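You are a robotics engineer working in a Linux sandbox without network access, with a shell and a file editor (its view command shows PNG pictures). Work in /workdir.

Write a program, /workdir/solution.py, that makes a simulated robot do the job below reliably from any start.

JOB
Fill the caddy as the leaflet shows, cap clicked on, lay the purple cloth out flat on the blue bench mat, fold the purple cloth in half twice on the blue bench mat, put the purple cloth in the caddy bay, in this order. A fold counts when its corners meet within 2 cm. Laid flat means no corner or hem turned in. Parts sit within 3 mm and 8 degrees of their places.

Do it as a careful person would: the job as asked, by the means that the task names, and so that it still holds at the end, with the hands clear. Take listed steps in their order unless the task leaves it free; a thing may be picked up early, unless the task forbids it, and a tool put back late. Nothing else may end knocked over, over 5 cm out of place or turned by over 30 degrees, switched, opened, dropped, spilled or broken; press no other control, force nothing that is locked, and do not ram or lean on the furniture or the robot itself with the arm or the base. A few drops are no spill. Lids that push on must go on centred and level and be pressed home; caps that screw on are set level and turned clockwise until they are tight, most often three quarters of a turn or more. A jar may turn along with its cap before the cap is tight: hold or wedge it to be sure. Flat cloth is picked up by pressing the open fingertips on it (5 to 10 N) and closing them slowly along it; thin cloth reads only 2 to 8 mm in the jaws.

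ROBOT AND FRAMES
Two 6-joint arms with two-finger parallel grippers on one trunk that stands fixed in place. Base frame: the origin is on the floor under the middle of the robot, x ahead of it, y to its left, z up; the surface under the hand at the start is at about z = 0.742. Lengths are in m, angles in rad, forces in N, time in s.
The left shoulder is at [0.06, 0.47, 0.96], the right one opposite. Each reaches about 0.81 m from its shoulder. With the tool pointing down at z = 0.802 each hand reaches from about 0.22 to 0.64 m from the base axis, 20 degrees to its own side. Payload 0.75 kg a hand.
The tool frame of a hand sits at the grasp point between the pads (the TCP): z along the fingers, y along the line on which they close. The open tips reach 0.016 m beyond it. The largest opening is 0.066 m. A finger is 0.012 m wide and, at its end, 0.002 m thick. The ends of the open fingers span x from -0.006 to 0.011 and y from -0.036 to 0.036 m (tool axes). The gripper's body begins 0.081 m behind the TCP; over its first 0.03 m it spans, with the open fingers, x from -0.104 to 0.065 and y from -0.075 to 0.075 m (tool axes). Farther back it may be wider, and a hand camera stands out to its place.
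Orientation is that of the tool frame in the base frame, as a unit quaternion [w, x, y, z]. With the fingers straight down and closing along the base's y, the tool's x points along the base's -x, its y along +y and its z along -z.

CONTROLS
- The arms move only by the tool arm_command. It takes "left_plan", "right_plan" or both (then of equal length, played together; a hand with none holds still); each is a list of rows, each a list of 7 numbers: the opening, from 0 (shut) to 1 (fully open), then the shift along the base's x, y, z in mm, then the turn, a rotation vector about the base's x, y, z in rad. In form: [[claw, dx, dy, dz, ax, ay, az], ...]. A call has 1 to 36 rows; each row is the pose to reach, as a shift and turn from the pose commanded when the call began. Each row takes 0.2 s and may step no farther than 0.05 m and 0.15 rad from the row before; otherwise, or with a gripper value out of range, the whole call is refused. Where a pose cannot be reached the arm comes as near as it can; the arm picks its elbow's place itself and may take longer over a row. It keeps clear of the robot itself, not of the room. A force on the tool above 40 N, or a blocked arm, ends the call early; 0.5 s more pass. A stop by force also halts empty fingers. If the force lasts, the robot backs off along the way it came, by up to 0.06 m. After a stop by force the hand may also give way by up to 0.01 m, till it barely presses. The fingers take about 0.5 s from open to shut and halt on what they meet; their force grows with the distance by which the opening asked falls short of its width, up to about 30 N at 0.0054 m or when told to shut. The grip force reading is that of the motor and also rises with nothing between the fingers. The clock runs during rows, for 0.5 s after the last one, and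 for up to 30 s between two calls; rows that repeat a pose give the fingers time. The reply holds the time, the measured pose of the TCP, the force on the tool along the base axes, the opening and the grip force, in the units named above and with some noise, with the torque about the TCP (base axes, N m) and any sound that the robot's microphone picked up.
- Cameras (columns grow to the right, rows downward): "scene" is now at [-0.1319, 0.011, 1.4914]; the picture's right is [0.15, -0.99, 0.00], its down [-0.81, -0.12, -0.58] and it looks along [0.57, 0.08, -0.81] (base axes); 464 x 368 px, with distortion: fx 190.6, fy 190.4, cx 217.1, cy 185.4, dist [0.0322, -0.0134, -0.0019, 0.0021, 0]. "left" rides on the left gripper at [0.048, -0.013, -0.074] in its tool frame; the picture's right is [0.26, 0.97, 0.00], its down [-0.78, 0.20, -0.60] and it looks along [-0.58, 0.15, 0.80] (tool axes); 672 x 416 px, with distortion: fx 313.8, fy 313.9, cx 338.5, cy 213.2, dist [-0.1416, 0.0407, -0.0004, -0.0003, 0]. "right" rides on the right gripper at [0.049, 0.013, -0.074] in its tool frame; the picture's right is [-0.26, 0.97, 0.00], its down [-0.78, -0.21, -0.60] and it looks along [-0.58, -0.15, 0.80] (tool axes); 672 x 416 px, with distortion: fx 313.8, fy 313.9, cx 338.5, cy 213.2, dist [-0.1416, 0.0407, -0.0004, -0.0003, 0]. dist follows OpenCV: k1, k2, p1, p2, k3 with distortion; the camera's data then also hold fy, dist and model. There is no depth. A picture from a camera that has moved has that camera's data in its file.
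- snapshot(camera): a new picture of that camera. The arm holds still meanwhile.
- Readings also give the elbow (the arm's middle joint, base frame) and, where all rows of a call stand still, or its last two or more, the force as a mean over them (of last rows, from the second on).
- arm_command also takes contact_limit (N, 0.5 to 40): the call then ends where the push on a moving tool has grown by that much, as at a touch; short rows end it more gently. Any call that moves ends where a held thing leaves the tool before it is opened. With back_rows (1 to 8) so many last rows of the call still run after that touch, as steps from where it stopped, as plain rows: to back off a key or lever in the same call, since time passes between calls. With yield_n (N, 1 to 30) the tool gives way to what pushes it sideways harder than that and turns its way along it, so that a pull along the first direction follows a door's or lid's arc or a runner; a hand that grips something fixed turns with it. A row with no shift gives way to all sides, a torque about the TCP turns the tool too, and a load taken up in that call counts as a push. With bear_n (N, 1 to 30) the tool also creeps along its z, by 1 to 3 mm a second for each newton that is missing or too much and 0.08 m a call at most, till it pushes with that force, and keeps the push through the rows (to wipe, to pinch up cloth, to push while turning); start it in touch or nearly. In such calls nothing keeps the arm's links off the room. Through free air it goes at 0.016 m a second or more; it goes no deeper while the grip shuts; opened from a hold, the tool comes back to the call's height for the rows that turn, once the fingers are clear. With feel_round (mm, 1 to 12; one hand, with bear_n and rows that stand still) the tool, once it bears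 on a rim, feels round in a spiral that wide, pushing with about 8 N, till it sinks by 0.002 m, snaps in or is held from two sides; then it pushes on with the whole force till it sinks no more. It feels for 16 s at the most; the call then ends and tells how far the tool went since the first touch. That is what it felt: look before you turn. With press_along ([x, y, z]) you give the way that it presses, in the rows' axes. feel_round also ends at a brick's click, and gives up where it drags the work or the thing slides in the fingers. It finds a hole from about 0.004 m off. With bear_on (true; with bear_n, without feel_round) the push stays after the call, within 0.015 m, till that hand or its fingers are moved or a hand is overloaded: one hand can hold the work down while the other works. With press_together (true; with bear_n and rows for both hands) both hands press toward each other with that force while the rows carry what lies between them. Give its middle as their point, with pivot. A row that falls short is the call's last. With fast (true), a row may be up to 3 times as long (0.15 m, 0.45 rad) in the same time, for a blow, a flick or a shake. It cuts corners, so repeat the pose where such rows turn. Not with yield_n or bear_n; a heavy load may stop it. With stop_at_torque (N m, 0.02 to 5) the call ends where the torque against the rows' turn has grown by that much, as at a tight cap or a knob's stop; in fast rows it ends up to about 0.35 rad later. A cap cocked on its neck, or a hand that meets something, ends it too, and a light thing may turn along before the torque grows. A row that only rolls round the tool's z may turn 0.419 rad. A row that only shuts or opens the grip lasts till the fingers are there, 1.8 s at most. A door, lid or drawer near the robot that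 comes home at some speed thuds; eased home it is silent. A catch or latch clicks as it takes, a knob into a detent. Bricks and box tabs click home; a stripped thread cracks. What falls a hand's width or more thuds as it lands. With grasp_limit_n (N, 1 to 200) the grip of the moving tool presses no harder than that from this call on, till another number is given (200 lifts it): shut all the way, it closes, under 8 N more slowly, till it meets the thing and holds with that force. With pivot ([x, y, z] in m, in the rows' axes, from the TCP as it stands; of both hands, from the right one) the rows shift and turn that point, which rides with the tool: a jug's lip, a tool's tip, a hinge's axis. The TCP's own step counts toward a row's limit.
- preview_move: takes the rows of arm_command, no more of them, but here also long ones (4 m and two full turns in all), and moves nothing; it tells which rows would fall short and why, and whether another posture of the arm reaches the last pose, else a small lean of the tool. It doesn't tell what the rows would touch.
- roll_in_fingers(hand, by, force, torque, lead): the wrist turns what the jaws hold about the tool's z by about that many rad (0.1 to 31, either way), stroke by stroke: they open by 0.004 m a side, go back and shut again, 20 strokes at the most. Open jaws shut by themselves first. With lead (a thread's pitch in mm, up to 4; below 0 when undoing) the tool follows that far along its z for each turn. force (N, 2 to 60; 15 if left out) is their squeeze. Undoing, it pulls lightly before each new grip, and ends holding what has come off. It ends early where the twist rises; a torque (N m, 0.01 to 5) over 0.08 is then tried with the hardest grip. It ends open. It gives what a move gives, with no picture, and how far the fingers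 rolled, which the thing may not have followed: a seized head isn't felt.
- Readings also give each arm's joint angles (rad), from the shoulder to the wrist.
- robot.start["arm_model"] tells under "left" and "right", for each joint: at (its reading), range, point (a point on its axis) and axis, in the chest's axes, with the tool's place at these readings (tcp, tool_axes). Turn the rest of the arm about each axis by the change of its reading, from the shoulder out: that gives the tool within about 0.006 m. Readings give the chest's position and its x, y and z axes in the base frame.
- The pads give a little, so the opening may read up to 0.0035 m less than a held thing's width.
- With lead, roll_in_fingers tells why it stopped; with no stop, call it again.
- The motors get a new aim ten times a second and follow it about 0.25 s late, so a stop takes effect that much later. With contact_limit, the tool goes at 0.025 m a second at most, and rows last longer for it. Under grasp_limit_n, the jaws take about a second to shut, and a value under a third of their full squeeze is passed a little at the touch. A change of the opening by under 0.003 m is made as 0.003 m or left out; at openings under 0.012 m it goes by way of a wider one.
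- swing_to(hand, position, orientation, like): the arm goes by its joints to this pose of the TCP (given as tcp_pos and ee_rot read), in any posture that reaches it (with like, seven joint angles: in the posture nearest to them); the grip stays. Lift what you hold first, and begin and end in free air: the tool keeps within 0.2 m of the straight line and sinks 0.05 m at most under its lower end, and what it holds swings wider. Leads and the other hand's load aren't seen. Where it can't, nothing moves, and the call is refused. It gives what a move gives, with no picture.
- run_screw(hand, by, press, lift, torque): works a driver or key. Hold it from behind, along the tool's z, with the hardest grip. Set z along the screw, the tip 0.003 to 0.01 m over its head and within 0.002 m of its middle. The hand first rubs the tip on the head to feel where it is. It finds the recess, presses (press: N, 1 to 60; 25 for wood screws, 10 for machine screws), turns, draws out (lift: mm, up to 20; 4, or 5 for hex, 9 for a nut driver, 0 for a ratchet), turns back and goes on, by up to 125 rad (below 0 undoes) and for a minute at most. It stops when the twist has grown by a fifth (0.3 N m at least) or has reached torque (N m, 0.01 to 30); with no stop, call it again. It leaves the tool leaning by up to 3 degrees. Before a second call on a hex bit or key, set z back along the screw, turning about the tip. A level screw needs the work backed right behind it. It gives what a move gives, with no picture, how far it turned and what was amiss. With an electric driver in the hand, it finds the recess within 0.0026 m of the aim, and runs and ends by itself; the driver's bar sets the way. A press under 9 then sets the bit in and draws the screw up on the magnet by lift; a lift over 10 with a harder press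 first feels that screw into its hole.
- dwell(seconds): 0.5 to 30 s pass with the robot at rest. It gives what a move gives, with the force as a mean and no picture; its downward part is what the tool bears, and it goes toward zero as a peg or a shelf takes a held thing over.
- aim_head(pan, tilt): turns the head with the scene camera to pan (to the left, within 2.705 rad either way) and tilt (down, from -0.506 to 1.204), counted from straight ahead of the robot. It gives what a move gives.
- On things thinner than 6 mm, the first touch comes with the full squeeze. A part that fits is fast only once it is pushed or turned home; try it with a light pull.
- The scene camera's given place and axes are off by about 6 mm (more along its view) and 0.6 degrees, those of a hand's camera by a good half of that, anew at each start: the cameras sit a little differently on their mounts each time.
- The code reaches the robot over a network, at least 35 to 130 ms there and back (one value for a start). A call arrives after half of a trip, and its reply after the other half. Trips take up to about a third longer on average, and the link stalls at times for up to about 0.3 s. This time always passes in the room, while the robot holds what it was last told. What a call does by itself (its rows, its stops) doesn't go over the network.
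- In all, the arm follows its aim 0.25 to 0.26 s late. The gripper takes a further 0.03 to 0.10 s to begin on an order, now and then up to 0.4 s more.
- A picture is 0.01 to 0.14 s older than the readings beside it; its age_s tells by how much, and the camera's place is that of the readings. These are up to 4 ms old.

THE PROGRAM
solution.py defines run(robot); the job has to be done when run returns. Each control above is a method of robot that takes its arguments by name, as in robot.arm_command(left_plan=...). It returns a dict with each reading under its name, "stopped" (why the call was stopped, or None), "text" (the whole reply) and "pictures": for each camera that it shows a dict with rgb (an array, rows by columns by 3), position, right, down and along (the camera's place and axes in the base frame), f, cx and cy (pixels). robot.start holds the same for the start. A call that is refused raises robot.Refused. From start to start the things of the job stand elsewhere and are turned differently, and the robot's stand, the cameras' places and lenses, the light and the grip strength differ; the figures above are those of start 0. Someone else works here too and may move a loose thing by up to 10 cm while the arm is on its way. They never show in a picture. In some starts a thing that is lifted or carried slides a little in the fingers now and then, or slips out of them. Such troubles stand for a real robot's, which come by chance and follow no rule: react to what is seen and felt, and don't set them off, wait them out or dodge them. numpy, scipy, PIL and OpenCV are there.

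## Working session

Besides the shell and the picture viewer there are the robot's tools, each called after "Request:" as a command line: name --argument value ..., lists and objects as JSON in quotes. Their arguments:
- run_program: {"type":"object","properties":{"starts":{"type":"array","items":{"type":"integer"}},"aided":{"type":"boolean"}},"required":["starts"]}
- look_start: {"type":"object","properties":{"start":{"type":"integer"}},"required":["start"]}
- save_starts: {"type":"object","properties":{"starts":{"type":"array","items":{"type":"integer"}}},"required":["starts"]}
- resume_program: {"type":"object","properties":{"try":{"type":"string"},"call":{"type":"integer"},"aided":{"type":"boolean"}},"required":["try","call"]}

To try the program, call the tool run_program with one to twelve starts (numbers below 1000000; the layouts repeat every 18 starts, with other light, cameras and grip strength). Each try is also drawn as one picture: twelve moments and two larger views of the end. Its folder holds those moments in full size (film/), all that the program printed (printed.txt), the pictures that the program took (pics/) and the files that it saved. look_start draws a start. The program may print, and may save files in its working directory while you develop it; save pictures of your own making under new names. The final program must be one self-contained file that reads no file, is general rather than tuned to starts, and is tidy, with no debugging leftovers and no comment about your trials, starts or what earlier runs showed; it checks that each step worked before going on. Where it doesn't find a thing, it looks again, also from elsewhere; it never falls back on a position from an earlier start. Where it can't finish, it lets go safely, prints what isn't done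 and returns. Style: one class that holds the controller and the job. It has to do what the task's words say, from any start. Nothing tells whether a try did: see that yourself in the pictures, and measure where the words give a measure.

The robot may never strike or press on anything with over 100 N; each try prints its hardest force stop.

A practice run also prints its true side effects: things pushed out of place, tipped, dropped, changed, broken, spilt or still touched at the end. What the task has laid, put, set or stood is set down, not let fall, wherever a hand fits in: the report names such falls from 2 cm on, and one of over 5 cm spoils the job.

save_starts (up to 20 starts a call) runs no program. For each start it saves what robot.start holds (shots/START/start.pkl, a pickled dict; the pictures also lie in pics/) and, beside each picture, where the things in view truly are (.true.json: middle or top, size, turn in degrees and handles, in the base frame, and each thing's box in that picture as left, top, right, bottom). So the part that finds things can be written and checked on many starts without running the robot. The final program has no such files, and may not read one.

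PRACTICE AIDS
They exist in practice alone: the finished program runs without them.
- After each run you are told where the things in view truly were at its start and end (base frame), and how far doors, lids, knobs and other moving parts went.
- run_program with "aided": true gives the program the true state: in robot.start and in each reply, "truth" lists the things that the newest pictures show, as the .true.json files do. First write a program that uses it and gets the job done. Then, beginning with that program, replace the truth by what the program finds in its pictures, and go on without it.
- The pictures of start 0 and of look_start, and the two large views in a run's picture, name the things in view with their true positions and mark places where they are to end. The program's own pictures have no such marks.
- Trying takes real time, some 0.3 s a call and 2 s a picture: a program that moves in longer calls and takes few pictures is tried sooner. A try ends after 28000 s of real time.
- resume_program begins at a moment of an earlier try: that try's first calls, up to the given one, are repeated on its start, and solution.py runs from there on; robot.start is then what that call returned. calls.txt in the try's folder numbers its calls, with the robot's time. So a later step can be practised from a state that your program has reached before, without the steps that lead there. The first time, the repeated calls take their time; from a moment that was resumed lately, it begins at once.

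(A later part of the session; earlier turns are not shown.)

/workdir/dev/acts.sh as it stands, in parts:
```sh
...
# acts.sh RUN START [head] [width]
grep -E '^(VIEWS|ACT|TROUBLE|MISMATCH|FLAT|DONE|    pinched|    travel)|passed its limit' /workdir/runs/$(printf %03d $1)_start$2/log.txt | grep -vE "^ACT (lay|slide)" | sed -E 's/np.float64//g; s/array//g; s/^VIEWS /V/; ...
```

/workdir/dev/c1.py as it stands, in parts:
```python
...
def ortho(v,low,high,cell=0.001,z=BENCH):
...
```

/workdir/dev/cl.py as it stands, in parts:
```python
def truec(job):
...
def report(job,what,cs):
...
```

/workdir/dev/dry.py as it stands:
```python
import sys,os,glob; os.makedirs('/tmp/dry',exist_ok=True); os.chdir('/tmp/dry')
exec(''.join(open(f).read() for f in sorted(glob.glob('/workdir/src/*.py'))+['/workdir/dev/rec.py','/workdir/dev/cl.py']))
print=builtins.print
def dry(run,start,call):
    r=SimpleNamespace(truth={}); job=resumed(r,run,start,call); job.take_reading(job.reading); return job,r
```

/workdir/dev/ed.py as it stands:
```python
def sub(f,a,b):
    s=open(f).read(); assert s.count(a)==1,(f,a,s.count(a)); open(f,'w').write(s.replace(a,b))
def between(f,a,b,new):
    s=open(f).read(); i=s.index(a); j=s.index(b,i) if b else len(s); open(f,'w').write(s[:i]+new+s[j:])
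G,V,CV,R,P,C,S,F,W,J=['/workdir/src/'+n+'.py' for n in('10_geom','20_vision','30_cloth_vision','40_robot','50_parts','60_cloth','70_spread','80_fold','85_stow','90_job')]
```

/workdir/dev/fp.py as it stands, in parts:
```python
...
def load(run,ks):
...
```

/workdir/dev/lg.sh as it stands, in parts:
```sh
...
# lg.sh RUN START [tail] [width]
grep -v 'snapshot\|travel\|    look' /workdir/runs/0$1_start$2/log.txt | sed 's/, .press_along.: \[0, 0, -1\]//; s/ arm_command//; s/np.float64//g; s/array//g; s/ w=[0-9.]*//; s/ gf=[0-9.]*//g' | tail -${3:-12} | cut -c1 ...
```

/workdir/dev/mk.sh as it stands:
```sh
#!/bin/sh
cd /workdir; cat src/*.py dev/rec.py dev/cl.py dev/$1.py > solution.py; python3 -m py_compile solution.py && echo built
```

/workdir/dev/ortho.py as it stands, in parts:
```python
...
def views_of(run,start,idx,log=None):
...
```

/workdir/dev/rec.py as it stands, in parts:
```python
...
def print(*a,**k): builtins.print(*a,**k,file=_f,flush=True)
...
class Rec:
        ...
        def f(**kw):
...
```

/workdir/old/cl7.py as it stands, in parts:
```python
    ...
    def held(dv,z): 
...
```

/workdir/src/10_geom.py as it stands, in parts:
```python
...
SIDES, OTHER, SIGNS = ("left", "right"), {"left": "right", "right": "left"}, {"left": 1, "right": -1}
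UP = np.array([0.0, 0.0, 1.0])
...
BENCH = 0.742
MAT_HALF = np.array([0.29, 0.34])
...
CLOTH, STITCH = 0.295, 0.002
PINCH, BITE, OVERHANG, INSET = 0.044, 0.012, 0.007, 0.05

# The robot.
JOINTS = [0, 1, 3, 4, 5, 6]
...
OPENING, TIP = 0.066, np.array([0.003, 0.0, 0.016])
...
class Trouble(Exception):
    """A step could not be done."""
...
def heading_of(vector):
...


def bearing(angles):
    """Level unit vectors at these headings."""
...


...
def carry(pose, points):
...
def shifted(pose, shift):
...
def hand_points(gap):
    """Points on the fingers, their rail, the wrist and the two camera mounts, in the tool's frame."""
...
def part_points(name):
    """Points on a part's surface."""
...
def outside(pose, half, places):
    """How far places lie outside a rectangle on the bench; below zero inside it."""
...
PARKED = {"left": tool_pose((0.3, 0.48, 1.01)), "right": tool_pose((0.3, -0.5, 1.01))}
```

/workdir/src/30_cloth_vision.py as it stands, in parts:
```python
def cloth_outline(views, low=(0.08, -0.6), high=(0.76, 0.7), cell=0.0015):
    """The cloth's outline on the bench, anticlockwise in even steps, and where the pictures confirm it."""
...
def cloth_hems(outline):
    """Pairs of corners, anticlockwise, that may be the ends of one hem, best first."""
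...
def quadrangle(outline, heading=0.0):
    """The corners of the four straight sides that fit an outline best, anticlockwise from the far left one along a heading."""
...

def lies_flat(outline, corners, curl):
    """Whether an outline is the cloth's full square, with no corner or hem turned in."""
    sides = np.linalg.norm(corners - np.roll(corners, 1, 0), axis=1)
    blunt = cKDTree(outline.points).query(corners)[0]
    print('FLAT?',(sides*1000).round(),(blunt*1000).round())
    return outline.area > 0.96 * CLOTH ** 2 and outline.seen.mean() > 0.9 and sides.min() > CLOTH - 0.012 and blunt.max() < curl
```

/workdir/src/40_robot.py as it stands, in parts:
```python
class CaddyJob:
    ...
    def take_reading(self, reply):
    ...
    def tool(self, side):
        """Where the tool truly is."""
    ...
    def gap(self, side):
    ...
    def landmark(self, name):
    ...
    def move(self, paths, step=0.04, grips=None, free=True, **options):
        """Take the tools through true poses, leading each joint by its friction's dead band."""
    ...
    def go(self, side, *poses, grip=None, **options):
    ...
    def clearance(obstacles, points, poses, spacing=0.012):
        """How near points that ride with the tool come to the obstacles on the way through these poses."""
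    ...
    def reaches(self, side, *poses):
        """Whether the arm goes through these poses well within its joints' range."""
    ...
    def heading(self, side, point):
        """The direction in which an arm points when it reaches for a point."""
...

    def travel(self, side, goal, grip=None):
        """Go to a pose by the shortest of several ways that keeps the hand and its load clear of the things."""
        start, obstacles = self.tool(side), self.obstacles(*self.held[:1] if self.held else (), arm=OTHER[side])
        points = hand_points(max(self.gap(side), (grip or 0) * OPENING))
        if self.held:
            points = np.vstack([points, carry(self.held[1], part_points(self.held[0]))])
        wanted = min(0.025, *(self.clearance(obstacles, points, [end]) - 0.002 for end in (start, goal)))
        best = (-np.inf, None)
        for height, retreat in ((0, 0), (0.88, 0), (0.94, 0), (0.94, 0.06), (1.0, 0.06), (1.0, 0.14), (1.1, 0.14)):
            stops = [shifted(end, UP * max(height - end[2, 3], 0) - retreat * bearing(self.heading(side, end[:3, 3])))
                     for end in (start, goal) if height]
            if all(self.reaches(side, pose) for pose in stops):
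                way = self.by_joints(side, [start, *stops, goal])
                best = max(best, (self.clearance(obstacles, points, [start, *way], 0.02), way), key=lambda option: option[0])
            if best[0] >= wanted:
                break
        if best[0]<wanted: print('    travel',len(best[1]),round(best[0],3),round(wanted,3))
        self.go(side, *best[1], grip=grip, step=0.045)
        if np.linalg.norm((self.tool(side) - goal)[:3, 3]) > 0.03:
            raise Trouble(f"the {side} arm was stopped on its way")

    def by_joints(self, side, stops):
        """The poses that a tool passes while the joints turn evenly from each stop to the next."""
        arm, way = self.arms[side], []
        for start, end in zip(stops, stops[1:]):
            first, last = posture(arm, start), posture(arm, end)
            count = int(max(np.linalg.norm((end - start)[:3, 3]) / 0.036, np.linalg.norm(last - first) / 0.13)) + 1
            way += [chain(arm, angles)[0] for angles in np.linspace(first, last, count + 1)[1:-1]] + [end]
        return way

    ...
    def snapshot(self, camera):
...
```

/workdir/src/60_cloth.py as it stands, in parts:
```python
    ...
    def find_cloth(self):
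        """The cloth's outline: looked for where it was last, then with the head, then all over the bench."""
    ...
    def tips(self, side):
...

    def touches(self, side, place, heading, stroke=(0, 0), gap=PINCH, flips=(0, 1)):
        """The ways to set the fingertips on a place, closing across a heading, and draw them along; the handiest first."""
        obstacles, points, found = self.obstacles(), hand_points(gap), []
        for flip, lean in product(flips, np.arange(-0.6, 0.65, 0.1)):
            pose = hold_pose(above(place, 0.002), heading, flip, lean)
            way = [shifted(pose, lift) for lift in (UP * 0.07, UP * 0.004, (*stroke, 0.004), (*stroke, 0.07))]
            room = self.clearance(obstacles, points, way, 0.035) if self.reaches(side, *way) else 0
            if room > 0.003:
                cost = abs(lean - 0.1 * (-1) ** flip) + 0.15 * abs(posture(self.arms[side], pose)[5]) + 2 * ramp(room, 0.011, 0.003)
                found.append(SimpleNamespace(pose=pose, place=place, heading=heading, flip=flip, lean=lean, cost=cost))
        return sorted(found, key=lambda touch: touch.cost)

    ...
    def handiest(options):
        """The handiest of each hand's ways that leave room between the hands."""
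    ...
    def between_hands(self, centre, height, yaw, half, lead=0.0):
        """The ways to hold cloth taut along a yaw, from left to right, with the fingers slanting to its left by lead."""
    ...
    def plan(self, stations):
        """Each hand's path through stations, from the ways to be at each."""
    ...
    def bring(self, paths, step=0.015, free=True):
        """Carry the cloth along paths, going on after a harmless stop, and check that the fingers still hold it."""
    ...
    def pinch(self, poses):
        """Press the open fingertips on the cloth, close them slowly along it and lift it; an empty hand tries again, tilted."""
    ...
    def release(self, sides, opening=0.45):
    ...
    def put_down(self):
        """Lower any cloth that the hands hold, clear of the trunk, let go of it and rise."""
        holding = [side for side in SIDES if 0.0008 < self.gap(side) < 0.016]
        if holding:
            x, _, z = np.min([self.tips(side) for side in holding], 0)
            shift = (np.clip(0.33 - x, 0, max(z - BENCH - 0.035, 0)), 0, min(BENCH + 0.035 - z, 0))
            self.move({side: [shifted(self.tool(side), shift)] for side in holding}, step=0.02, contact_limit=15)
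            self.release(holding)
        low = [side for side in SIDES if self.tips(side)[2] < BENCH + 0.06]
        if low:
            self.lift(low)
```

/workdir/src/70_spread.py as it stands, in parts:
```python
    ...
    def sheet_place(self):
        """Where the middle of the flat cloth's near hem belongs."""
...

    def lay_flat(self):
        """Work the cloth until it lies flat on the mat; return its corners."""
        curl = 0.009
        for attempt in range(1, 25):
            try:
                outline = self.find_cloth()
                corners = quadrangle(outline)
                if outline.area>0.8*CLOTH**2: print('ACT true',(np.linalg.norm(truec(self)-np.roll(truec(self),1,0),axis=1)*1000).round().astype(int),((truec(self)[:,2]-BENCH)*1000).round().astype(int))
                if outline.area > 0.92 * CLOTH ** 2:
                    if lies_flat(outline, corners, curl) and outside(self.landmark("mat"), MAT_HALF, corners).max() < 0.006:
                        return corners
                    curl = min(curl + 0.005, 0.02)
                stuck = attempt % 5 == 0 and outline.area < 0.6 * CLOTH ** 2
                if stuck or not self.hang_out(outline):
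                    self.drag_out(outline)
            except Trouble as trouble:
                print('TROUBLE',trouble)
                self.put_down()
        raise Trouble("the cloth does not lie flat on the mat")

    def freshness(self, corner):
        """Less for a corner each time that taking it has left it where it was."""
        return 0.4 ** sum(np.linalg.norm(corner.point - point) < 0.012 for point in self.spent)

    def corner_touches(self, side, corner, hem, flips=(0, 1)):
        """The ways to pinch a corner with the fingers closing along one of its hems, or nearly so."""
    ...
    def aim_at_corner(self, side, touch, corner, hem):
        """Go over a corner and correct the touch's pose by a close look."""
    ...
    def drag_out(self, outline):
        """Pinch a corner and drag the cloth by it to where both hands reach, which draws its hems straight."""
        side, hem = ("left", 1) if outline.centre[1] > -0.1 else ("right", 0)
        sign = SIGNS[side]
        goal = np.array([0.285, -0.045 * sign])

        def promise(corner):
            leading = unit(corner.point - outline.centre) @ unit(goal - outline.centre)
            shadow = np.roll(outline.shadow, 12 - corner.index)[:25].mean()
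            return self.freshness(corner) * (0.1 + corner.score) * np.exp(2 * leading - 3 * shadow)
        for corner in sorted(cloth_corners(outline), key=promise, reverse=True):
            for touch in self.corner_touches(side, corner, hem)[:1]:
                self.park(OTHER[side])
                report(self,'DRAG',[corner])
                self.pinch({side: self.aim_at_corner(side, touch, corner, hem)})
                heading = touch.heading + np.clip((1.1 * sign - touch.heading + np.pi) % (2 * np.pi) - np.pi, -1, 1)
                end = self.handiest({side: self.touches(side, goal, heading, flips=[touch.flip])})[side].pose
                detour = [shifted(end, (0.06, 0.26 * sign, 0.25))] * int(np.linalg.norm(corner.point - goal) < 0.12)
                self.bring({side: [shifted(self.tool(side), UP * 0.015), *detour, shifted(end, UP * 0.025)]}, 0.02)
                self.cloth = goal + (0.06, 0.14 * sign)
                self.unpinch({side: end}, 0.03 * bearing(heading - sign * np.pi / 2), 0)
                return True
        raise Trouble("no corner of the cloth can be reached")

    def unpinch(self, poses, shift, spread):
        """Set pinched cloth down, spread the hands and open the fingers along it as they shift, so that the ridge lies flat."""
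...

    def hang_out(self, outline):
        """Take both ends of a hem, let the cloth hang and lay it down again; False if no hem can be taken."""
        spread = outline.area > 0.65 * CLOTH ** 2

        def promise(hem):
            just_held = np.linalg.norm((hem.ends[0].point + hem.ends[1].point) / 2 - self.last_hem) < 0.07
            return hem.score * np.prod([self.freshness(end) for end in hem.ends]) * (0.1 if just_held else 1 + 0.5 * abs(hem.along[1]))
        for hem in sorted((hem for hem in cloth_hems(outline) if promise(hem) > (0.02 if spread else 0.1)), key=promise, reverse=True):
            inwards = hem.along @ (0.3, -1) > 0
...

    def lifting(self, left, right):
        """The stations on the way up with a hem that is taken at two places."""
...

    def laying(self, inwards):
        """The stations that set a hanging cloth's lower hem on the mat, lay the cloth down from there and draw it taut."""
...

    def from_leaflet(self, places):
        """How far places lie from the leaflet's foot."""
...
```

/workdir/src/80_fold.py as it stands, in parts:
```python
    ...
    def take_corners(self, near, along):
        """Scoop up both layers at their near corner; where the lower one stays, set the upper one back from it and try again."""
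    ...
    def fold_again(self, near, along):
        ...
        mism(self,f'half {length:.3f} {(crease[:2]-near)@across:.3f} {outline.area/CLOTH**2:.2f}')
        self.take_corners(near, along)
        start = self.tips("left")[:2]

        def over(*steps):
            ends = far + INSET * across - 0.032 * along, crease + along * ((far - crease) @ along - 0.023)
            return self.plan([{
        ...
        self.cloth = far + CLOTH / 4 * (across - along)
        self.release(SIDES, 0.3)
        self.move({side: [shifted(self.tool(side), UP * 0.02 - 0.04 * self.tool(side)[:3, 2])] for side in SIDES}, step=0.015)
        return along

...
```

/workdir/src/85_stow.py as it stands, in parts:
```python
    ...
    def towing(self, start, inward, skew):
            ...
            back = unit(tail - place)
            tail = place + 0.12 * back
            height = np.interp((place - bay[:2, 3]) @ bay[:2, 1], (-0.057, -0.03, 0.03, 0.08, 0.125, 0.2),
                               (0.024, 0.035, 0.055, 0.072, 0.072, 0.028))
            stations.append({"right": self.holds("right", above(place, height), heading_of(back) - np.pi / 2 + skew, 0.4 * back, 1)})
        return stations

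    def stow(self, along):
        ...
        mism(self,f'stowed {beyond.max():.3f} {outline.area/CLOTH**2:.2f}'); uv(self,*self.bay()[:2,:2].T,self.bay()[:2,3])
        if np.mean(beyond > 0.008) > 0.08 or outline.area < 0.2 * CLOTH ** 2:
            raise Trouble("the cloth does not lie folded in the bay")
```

```bash
cd /workdir; cat > dev/d7.py <<'E'
import sys; __name__='x'; exec(open('/workdir/dev/ortho.py').read())
for a in sys.argv[1:]:
    run,start,idx=a.split(':'); V,job,r=views_of(int(run),int(start),[int(k) for k in idx.split(',')])
    o=cloth_outline(V); print(a,'sheet',job.sheet_place().round(3),'leaflet',job.leaflet[:2,3].round(2),'caddy',job.belief[33:].round(2))
    for h in cloth_hems(o)[:2]:
        inwards=h.along@(0.3,-1)>0; ends=dict(zip(SIDES,(0,1) if inwards else (1,0)))
        msg='in' if inwards else 'out'
        try:
            laying=job.laying(inwards); shift=np.array([-0.058 if inwards else 0.058,0,0])
            opts={s:job.corner_touches(s,h.ends[e],1-e,[0]) for s,e in ends.items()}; msg+=str([len(v) for v in opts.values()])
            t=job.handiest(opts); msg+=' touch'
            st=job.lifting(t['left'].place,t['right'].place); msg+=str([[len(v) for v in s.values()] for s in st])
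            for s in st: job.handiest(s); msg+=' ok'
            job.plan(laying); msg+=' lay'
        except Trouble as e: msg+=' FAIL'
        print('  ',[e.point.round(2).tolist() for e in h.ends],msg)
E
python3 dev/d7.py 127:412:129,131 127:414:142,144 127:414:167,169 2>&1 | grep -v "ACT lay" | cut -c1-250
```

```text
127:412:129,131 sheet [0.275 0.   ] leaflet [0.65 0.07] caddy [ 0.44 -0.28  0.01]
   [[0.3, -0.08], [0.49, 0.13]] out[13, 12] touch[[40, 40], [40, 40], [40, 40]] ok ok ok lay
   [[0.49, 0.13], [0.32, 0.23]] out[13, 0] FAIL
127:414:142,144 sheet [0.261 0.   ] leaflet [ 0.69 -0.06] caddy [ 0.43 -0.29  0.  ]
   [[0.34, 0.24], [0.27, -0.06]] in[13, 10] touch[[40, 40], [40, 40], [40, 40]] ok ok ok lay
   [[0.34, 0.24], [0.28, -0.07]] in[13, 13] touch[[40, 40], [40, 40], [40, 40]] ok ok ok lay
127:414:167,169 sheet [0.261 0.   ] leaflet [ 0.69 -0.06] caddy [ 0.43 -0.29  0.  ]
   [[0.29, -0.17], [0.52, -0.0]] out[0, 10] FAIL
   [[0.28, -0.15], [0.52, -0.0]] out[0, 12] FAIL
```

```bash
cd /workdir; for s in 308 310 408 411 438 457; do echo "== $s"; grep -E -A1 "^MISMATCH (half|packet|stowed)|^ACT stayed" runs/127_start$s/log.txt | grep -E "^(MISM|   uv|ACT stayed)" | head -9 | cut -c1-200; done
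```

```text
== 308
MISMATCH half 0.301 0.136 0.51 [6, 10, 290, 292, 297, 299] z [1, 5, 1, 1]
ACT stayed 0.0 0.62 0.0036 [[234, 50, -44], [6, 24, 37], [-6, 25, 16], [236, 44, -44]]
MISMATCH packet [6, 13, 16, 16, 18, 22] z [1, 2, 12, 1]
   uv [(-18, 2, 1), (1, 4, 2), (-17, 14, 12), (-15, 7, 1)]
MISMATCH stowed -0.005 0.26 [2, 4, 6, 20, 20, 21] z [7, 9, 17, 5]
   uv [(-84, 68, 7), (-85, 68, 9), (-78, 51, 17), (-81, 67, 5)]
== 310
MISMATCH half 0.301 0.135 0.47 [5, 8, 291, 291, 298, 298] z [4, 6, 1, 2]
ACT stayed 0.0 0.37 0.0053 [[234, 54, -46], [-21, 32, 9], [-19, 36, 0], [229, 50, -49]]
MISMATCH packet [6, 16, 19, 19, 23, 24] z [2, 6, 19, 1]
   uv [(-21, 0, 2), (-2, 2, 6), (-12, 1, 19), (-26, 4, 1)]
MISMATCH stowed 0.013 0.25 [5, 21, 23, 29, 31, 32] z [37, 49, 51, 22]
   uv [(-100, -6, 37), (-103, 13, 49), (-100, 10, 51), (-98, 22, 22)]
== 408
MISMATCH half 0.305 0.137 0.50 [11, 30, 282, 292, 293, 303] z [3, 5, 5, 2]
ACT stayed 0.01 0.46 0.0029 [[245, 63, -46], [3, 14, 14], [-20, 36, 4], [255, 58, -47]]
MISMATCH packet [11, 12, 23, 28, 34, 41] z [3, 12, 7, 1]
   uv [(-18, -5, 3), (-3, 24, 12), (-29, -7, 7), (-8, -1, 1)]
MISMATCH stowed 0.010 0.26 [10, 17, 25, 28, 35, 45] z [7, 15, 19, 7]
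   uv [(-35, 66, 7), (-2, 74, 15), (-45, 59, 19), (-29, 75, 7)]
== 411
MISMATCH half 0.302 0.135 0.47 [2, 5, 296, 298, 299, 301] z [2, 4, 1, 1]
ACT stayed 0.0 0.83 0.005 [[234, 45, -38], [-19, 35, 12], [-10, 36, -2], [235, 44, -40]]
MISMATCH packet [1, 10, 22, 24, 30, 31] z [2, 4, 9, 1]
   uv [(-34, 7, 2), (-5, 9, 4), (-13, 6, 9), (-35, 7, 1)]
MISMATCH stowed 0.005 0.28 [3, 7, 31, 34, 34, 37] z [6, 6, 12, 5]
   uv [(-100, 33, 6), (-97, 67, 6), (-98, 63, 12), (-99, 30, 5)]
== 438
MISMATCH half 0.304 0.132 0.52 [10, 11, 287, 291, 298, 302] z [2, 5, 4, 1]
ACT stayed 0.79 0.67 0.0081 [[245, 59, -43], [-2, 42, 23], [-52, 49, -39], [242, 50, -43]]
ACT stayed 0.0 0.81 0.0024 [[244, 58, -40], [1, 42, -4], [-21, 30, 9], [241, 48, -40]]
MISMATCH packet [8, 9, 16, 16, 18, 22] z [3, 18, 14, 1]
   uv [(-19, -1, 3), (-9, 1, 18), (-12, 8, 14), (-22, 7, 1)]
MISMATCH stowed -0.003 0.28 [8, 16, 17, 22, 23, 24] z [6, 21, 20, 5]
   uv [(-66, 79, 6), (-60, 94, 21), (-67, 72, 20), (-59, 76, 5)]
== 457
MISMATCH half 0.304 0.130 0.53 [5, 8, 297, 298, 299, 300] z [1, 3, 1, 1]
ACT stayed 0.0 0.62 0.004 [[245, 66, -48], [-26, 39, 6], [-29, 27, -4], [250, 57, -48]]
MISMATCH packet [7, 20, 24, 25, 28, 28] z [1, 11, 27, 1]
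   uv [(-29, -2, 1), (-8, -9, 11), (-20, -5, 27), (-27, 4, 1)]
MISMATCH stowed 0.016 0.27 [5, 13, 18, 18, 21, 22] z [7, 13, 21, 5]
   uv [(-28, 71, 7), (-32, 88, 13), (-35, 79, 21), (-23, 70, 5)]
```

```bash
cd /workdir; cat >> dev/d7.py <<'E'
        try:
            L=job.plan(laying[1:]); print('     land',[(carry(L[s][-1],TIP).round(3).tolist(),len(job.touches(s,carry(L[s][-1],TIP)[:2],-SIGNS[s]*np.pi/2,shift[:2],flips=[0])),len(job.touches(s,carry(L[s][-1],TIP)[:2],-SIGNS[s]*np.pi/2,(0,0),flips=[0]))) for s in SIDES])
        except Trouble: pass
E
python3 dev/d7.py 127:412:129,131 2>&1 | grep -v "ACT lay" | cut -c1-250; cat dev/d3.py
```

```text
127:412:129,131 sheet [0.275 0.   ] leaflet [0.65 0.07] caddy [ 0.44 -0.28  0.01]
   [[0.3, -0.08], [0.49, 0.13]] out[13, 12] touch[[40, 40], [40, 40], [40, 40]] ok ok ok lay
     land [([0.497, 0.137, 0.76], 5, 9), ([0.497, -0.137, 0.76], 0, 4)]
   [[0.49, 0.13], [0.32, 0.23]] out[13, 0] FAIL
     land [([0.497, 0.137, 0.76], 5, 9), ([0.497, -0.137, 0.76], 0, 4)]
import sys; __name__='x'; exec(open('/workdir/dev/ortho.py').read())
import time
for run,start,k in ((116,23,45),(115,35,95),(101,19,44),(101,20,44),(100,5,45)):
    job,r=dry(run,start,k)
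    for a in job.arms.values(): a.flip=0
    for inwards in (0,1):
        t=time.time(); L=job.plan(job.laying(inwards)); shift=np.array([-0.048 if inwards else 0.048,0])
        print(start,inwards,[[round(t.lean,1) for t in job.touches(s,carry(L[s][-1],TIP)[:2],-SIGNS[s]*np.pi/2,shift,flips=[0])[:1]] for s in SIDES],round(time.time()-t,1))
```

```bash
cd /workdir; for s in 308 310 408 411 438 457 113 405; do echo "== $s"; grep -E "^(VIEWS|FLAT|ACT true|ACT HANG|ACT DRAG|DONE|ACT skip)" runs/127_start$s/log.txt | sed '/^DONE/q' | sed -E 's/VIEWS ([0-9,]+) area/\nV\1/; s/ seen 1.0//; s/ACT //; s/\. / /g; s/\.\]/]/g; s/ +/ /g' | tr '\n' '|' | sed 's/||/\n/g' | cut -c1-190 | tail -5; echo; done
```

```text
== 308
|V126,128 0.24 true 0.26|skip|skip|DRAG [(2, 7)]
V144,146 0.39 true 0.4|HANG out 0.33 [(2, 5), (3, 4)]
V170,172 0.97 true 0.95|true [295 290 252 289] [ 1 7 16 1]|FLAT? [294 300 295 276] [0 5 4 6]|HANG in 1.26 [(0, 1), (1, 7)]
V194,196 1.0 true 1.0|true [297 298 293 289] [1 4 2 1]|FLAT? [296 298 300 296] [2 1 2 7]|DONE flat [297 298 293 289] [1 4 2 1] 1.0|

== 310
|V112,114 0.22 true 0.23|skip|skip|DRAG [(2, 3)]
V130,132 0.4 true 0.42|HANG out 0.82 [(2, 1), (3, 2)]
V155,157 0.9 true 0.88|true [213 296 292 290] [1 2 2 1]|HANG in 1.44 [(0, 1), (1, 2)]
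V180,182 1.01 true 0.99|true [296 298 295 289] [1 3 6 1]|FLAT? [298 297 301 297] [5 2 2 1]|DONE flat [296 298 295 289] [1 3 6 1] 0.99|

== 408
|V113,115 0.24 true 0.27|skip|DRAG [(2, 9)]
V131,133 0.43 true 0.43|HANG out 0.55 [(2, 10), (3, 4)]
V157,159 0.97 true 0.93|true [296 289 280 278] [1 2 1 1]|FLAT? [303 290 290 286] [2 2 3 5]|DONE flat [296 289 280 278] [1 2 1 1] 0.93|

== 411
|V111,113 0.25 true 0.26|skip|skip|DRAG [(2, 5)]
V130,132 0.41 true 0.42|HANG out 0.89 [(2, 5), (3, 6)]
V156,158 0.93 true 0.92|true [294 292 236 295] [1 2 1 1]|FLAT? [298 284 291 268] [2 3 3 2]|HANG in 1.46 [(0, 2), (1, 0)]
V180,182 1.0 true 1.0|true [295 298 297 298] [1 3 1 1]|FLAT? [298 294 298 297] [0 1 1 0]|DONE flat [295 298 297 298] [1 3 1 1] 1.0|

== 438
|V110,112 0.25 true 0.27|skip|skip|skip|skip|DRAG [(2, 11)]
V128,130 0.35 true 0.37|HANG out 0.92 [(2, 10), (3, 6)]
V154,156 0.97 true 0.96|true [295 284 292 289] [1 3 1 1]|FLAT? [301 284 287 294] [3 3 3 8]|DONE flat [295 284 292 289] [1 3 1 1] 0.96|

== 457
|V115,117 0.28 true 0.29|skip|DRAG [(2, 7)]
V134,136 0.4 true 0.4|HANG out 0.38 [(2, 3), (3, 10)]
V160,162 0.88 true 0.79|true [237 284 264 265] [1 2 1 4]|HANG in 1.18 [(0, 16), (1, 28)]
V189,191 0.8 true 0.77|skip|HANG in 0.39 [(0, 4), (1, 6)]
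V215,217 1.02 true 1.0|true [297 299 295 295] [1 2 4 2]|FLAT? [298 300 300 298] [0 1 2 2]|DONE flat [297 299 295 295] [1 2 4 2] 1.0|

== 113
V210,212 0.96 true 0.96|true [236 291 296 299] [1 1 1 3]|FLAT? [301 259 304 305] [3 5 7 3]|HANG out 1.24 [(2, 9), (3, 4)]
V235,237 0.95 true 0.92|true [293 295 238 293] [1 2 1 1]|FLAT? [302 288 299 267] [5 5 3 2]|HANG in 1.39 [(0, 3), (1, 7)]
V260,262 0.97 true 0.95|true [263 298 266 297] [1 2 1 1]|FLAT? [301 280 299 285] [2 1 2 2]|HANG in 1.32 [(0, 4), (1, 7)]
V285,287 0.96 true 0.97|true [263 297 263 296] [1 1 1 1]|FLAT? [301 282 299 281] [4 1 3 1]|HANG in 1.25 [(0, 3), (1, 6)]
V310,312 0.96 true 0.94|true [263 294 262 296] [1 1 1 1]|FLAT? [301 283 300 278] [6 0 5 2]|HANG in 1.30 [(0, 4), (1, 7)]|

== 405
V214,216 0.95 true 0.93|true [296 293 254 289] [ 1 12 9 1]|FLAT? [298 289 302 270] [2 3 8 0]|HANG out 1.04 [(2, 13), (3, 1)]
V240,242 0.95 true 0.92|true [297 293 229 289] [ 1 13 5 1]|FLAT? [301 291 302 265] [2 3 9 6]|HANG in 1.02 [(0, 4), (1, 9)]
V265,267 1.0 true 0.99|true [296 298 279 294] [1 9 3 5]|FLAT? [298 302 301 283] [2 2 1 2]|HANG out 1.32 [(2, 3), (3, 2)]
V290,292 0.96 true 0.94|true [265 298 263 296] [1 1 1 4]|FLAT? [301 280 299 279] [1 2 4 1]|HANG out 1.33 [(2, 6), (3, 0)]
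V316,318 0.93 true 0.93|true [266 298 263 288] [1 1 1 4]|FLAT? [299 277 301 265] [1 3 4 2]|HANG in 1.08 [(0, 20), (1, 22)]|
```

```bash
cd /workdir; cp -r src old/src16; cat > /tmp/p.py <<'E'
exec(open('/workdir/dev/ed.py').read())
# travel: retry, and take the other hand away where it blocks
between(R,'    def travel(self, side, goal, grip=None):','    def by_joints(','''    def way_to(self, side, goal, grip=None):
        """The shortest of several ways to a pose that keeps the hand and its load clear of the things."""
        start, obstacles = self.tool(side), self.obstacles(*self.held[:1] if self.held else (), arm=OTHER[side])
        points = hand_points(max(self.gap(side), (grip or 0) * OPENING))
        if self.held:
            points = np.vstack([points, carry(self.held[1], part_points(self.held[0]))])
        wanted = min(0.025, *(self.clearance(obstacles, points, [end]) - 0.002 for end in (start, goal)))
        best = (-np.inf, None)
        for height, retreat in ((0, 0), (0.88, 0), (0.94, 0), (0.94, 0.06), (1.0, 0.06), (1.0, 0.14), (1.1, 0.14)):
            stops = [shifted(end, UP * max(height - end[2, 3], 0) - retreat * bearing(self.heading(side, end[:3, 3])))
                     for end in (start, goal) if height]
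            if all(self.reaches(side, pose) for pose in stops):
                way = self.by_joints(side, [start, *stops, goal])
                best = max(best, (self.clearance(obstacles, points, [start, *way], 0.02), way), key=lambda option: option[0])
            if best[0] >= wanted:
                break
        if best[0]<wanted: print('    travel',len(best[1]),round(best[0],3),round(wanted,3))
        return best[1]

    def travel(self, side, goal, grip=None):
        """Go to a pose, going on after a harmless stop; where the other arm is in the way, take that one back."""
        for _ in range(3):
            self.go(side, *self.way_to(side, goal, grip), grip=grip, step=0.045)
            if np.linalg.norm((self.tool(side) - goal)[:3, 3]) < 0.03:
                return
            if "force" in (self.reading["stopped"] or ""):
                break
            if "other arm" in self.reading["text"] and not self.holds_cloth(OTHER[side]):
                self.go(OTHER[side], *self.way_to(OTHER[side], PARKED[OTHER[side]]), step=0.045)
                break
        raise Trouble(f"the {side} arm was stopped on its way")

''')
sub(C,'''    def touches(self, side, place''','''    def holds_cloth(self, side):
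        return 0.0008 < self.gap(side) < 0.016

    def touches(self, side, place''')
sub(C,"holding = [side for side in SIDES if 0.0008 < self.gap(side) < 0.016]","holding = [side for side in SIDES if self.holds_cloth(side)]")
between(S,'    def lay_flat(self):','    def freshness(','''    def lay_flat(self):
        """Work the cloth until it lies flat on the mat; return its corners."""
        curl, shortfall, dragged = 0.009, 0.005, False
        for attempt in range(1, 25):
            try:
                outline = self.find_cloth()
                corners = quadrangle(outline)
                if outline.area>0.8*CLOTH**2: print('ACT true',(np.linalg.norm(truec(self)-np.roll(truec(self),1,0),axis=1)*1000).round().astype(int),((truec(self)[:,2]-BENCH)*1000).round().astype(int))
                if outline.area > 0.92 * CLOTH ** 2:
                    if lies_flat(outline, corners, curl, shortfall) and outside(self.landmark("mat"), MAT_HALF, corners).max() < 0.006:
                        return corners
                    curl, shortfall = min(curl + 0.004, 0.02), min(shortfall + 0.0015, 0.012)
                least = 0.02 if outline.area > 0.65 * CLOTH ** 2 else 0.12 if dragged else 0.25
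                stuck = attempt % 5 == 0 and outline.area < 0.6 * CLOTH ** 2
                dragged = stuck or not self.hang_out(outline, least)
                if dragged:
                    self.drag_out(outline)
            except Trouble as trouble:
                print('TROUBLE',trouble)
                self.put_down()
        raise Trouble("the cloth does not lie flat on the mat")

''')
sub(CV,"def lies_flat(outline, corners, curl):","def lies_flat(outline, corners, curl, shortfall):")
sub(CV,"sides.min() > CLOTH - 0.012","sides.min() > CLOTH - shortfall")
sub(S,'''                self.bring({side: [shifted(self.tool(side), UP * 0.015), *detour, shifted(end, UP * 0.025)]}, 0.02)
''','''                way = [shifted(self.tool(side), UP * 0.015), *detour, shifted(end, UP * 0.025)]
                if self.clearance(self.obstacles(), hand_points(0.01), way) < 0.003:
                    way[1:-1] = [shifted(way[0], UP * 0.25), shifted(end, (0.06, 0.26 * sign, 0.25))]
                self.bring({side: way}, 0.02)
''')
sub(S,'''shifted(end, 0.0''' if 0 else '''                self.unpinch({side: end}, 0.03 * bearing(heading - sign * np.pi / 2), 0)
                return True
''','''                return self.unpinch({side: end}, 0.03 * bearing(heading - sign * np.pi / 2), 0)
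''')
between(S,'    def hang_out(self, outline):','    def lifting(','''    def hang_out(self, outline, least):
        """Take both ends of a hem, let the cloth hang and lay it down again; False if no hem promises enough and can be taken."""
        def promise(hem):
            just_held = np.linalg.norm((hem.ends[0].point + hem.ends[1].point) / 2 - self.last_hem) < 0.07
            return hem.score * np.prod([self.freshness(end) for end in hem.ends]) * (0.1 if just_held else 1 + 0.5 * abs(hem.along[1]))
        for hem in sorted((hem for hem in cloth_hems(outline) if promise(hem) > least), key=promise, reverse=True):
            inwards = hem.along @ (0.3, -1) > 0
            ends = dict(zip(SIDES, (0, 1) if inwards else (1, 0)))
            shift = np.array([-0.058 if inwards else 0.058, 0, 0])
            try:
                touches = self.handiest({side: self.corner_touches(side, hem.ends[end], 1 - end, [0]) for side, end in ends.items()})
                lifting = self.plan(self.lifting(touches["left"].place, touches["right"].place))
                laying, landings = self.laying(shift)
            except Trouble:
                print('ACT skip')
                continue
            report(self,f'HANG {"in" if inwards else "out"} {promise(hem):.2f}',hem.ends)
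            order = sorted(SIDES, key=lambda side: -np.linalg.norm((self.tool(side) - PARKED[side])[:3, 3]))
            self.pinch({side: self.aim_at_corner(side, touches[side], hem.ends[ends[side]], 1 - ends[side]) for side in order})
            self.bring({side: lifting[side] + laying[side][:1] for side in SIDES}, 0.025, free=False)
            self.take_reading(self.robot.dwell(seconds=1.5))
            hanging(self)
            self.bring({side: laying[side][1:] for side in SIDES}, 0.012, free=False)
            self.last_hem = (self.tips("left") + self.tips("right"))[:2] / 2 + 1.3 * shift[:2]
            self.cloth = self.last_hem - 2.6 * shift[:2]
            self.unpinch({side: landing.pose for side, landing in landings.items()}, shift, 0.009)
            self.spent = []
            return True
        return False

''')
between(S,'    def laying(self, inwards):','    def from_leaflet(','''    def laying(self, shift):
        """The paths that trail a hanging cloth's lower hem on to the mat and lay the cloth down taut, and the touches at their ends."""
        edge, y = self.sheet_place()
        for far in np.arange(max(edge + 0.345, 0.58), 0.5, -0.005):
            if self.from_leaflet(np.outer((-0.5, 0, 0.5), (0, CLOTH)) + (far, y)).min() > 0.005:
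                break
        for short in np.arange(0, 0.07, 0.012):
            start, end = (far + 0.015 - short, max(far - 0.275, edge + 0.093, 0.3)) if shift[0] < 0 else (0.185, min(far, 0.58) - 0.083 - short)
            steps = ((0, 0.295), (0.2, 0.262), (0.46, 0.22), (0.65, 0.17), (0.88, 0.08), (1.025, 0.05), (1, 0.018))
            try:
                landings = self.handiest({side: self.touches(side, (end, y + SIGNS[side] * HANG_HALF), -SIGNS[side] * np.pi / 2,
                                                             shift[:2], flips=[0]) for side in SIDES})
                print('ACT lay',round(start,3),round(end,3))
                return self.plan([self.between_hands(np.array([x, y]), height, -np.pi / 2, HANG_HALF, np.clip(3 * (x - 0.48), 0, 0.3))
                                  for x, height in np.array(steps) * (end - start, 1) + (start, 0)]), landings
            except Trouble:
                continue
        raise Trouble("there is no room to lay the cloth down")

''')
sub(G,"PINCH, BITE, OVERHANG, INSET = 0.044, 0.012, 0.007, 0.05\n","PINCH, BITE, OVERHANG, INSET = 0.044, 0.012, 0.007, 0.05\nHANG_HALF = CLOTH / 2 - BITE + 0.002\n")
# fold 2
sub(F,"far + INSET * across - 0.032 * along, crease + along * ((far - crease) @ along - 0.023)","far + INSET * across - 0.043 * along, crease + along * ((far - crease) @ along - 0.027)")
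sub(F,'''        self.release(SIDES, 0.3)
        self.move({side: [shifted(self.tool(side), UP * 0.02 - 0.04 * self.tool(side)[:3, 2])] for side in SIDES}, step=0.015)
''','''        phase(self,'held',along,across,far)
        self.release(["right"], 0.3)
        self.release(["left"], 0.55)
        phase(self,'open',along,across,far)
        self.move({side: [shifted(self.tool(side), UP * 0.02 - 0.04 * self.tool(side)[:3, 2])] for side in SIDES}, step=0.015)
        phase(self,'gone',along,across,far)
''')
sub(F,'''        self.take_corners(near, along)
        start''','''        phase(self,'half',along,across,far)
        self.take_corners(near, along)
        start''')
# stow
sub(W,"heading_of(back) - np.pi / 2 + skew, 0.4 * back, 1)})","heading_of(back) - np.pi / 2 + skew, 0.4 * back, 1)})")
sub(W,'''            tail = place + 0.12 * back
''','''            tail, skew = place + 0.12 * back, 0.7 * skew
''')
sub(W,"if np.mean(beyond > 0.008) > 0.08 or outline.area < 0.2 * CLOTH ** 2:","if np.mean(beyond > 0.015) > 0.2 or not 0.2 < outline.area / CLOTH ** 2 < 0.34:")
E
python3 /tmp/p.py; cat >> dev/cl.py <<'E'
def phase(job,label,u,v,o):
    job.robot.snapshot(camera='left'); t=job.tips('left'); f=lambda c:(round((c[:2]-o)@u*1000),round((c[:2]-o)@v*1000),round((c[2]-BENCH)*1000))
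    print('PHASE',label,f(t),*[f(c) for c in truec(job)])
def hanging(job):
    job.robot.snapshot(camera='scene'); t=(job.tips('left')+job.tips('right'))/2; C=truec(job); C=C[np.argsort(C[:,2])[:2]]
    print('ACT hanging',[(round((c[0]-t[0])*1000),round((c[1]-t[1])*1000),round((c[2]-BENCH)*1000)) for c in C])
E
grep -n "DONE flat" src/90_job.py | cut -c1-60; sh dev/mk.sh e1; cat > dev/d3.py <<'E'
import sys; __name__='x'; exec(open('/workdir/dev/ortho.py').read())
import time
for start in (13,113,308,310,405,408,410,411,412,414,438,457):
    log=load(127,start); k=[i for i,x in enumerate(log) if x[0]=='snapshot' and 'left' in x[2]['pictures']][5]
    job,r=dry(127,start,k)
    for a in job.arms.values(): a.flip=0
    print(start,start%18,job.sheet_place().round(3),job.leaflet[:2,3].round(2))
    for s in (-0.058,0.058):
        try: job.laying(np.array([s,0,0]))
        except Trouble as e: print(e)
E
python3 dev/d3.py | tr '\n' ' ' | sed 's/ACT lay//g' | fold -w 200
```

```text
8:            print('DONE flat',(np.linalg.norm(truec(self)-
built
13 13 [ 0.172 -0.08 ] [ 0.54 -0.13]  0.54 0.3  0.185 0.442 113 5 [ 0.264 -0.08 ] [ 0.69 -0.28]  0.624 0.357  0.185 0.497 308 2 [0.17 0.  ] [ 0.56 -0.06]  0.545 0.3  0.185 0.447 310 4 [0.171 0.   ] [ 0
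.55 -0.02]  0.55 0.3  0.185 0.452 405 9 [0.164 0.   ] [ 0.61 -0.12]  0.595 0.305  0.185 0.497 408 12 [0.171 0.   ] [ 0.61 -0.05]  0.595 0.305  0.185 0.497 410 14 [ 0.168 -0.011] [ 0.48 -0.01]  0.52 0.
3  0.185 0.386 411 15 [0.174 0.   ] [0.57 0.02]  0.54 0.3  0.185 0.442 412 16 [0.276 0.   ] [0.65 0.07]  0.636 0.369  0.185 0.473 414 0 [0.261 0.   ] [ 0.69 -0.06]  0.621 0.354  0.185 0.497 438 6 [ 0.
173 -0.081] [ 0.57 -0.09]  0.55 0.3  0.185 0.452 457 7 [0.174 0.   ] [ 0.59 -0.05]  0.595 0.305  0.185 0.497 
```

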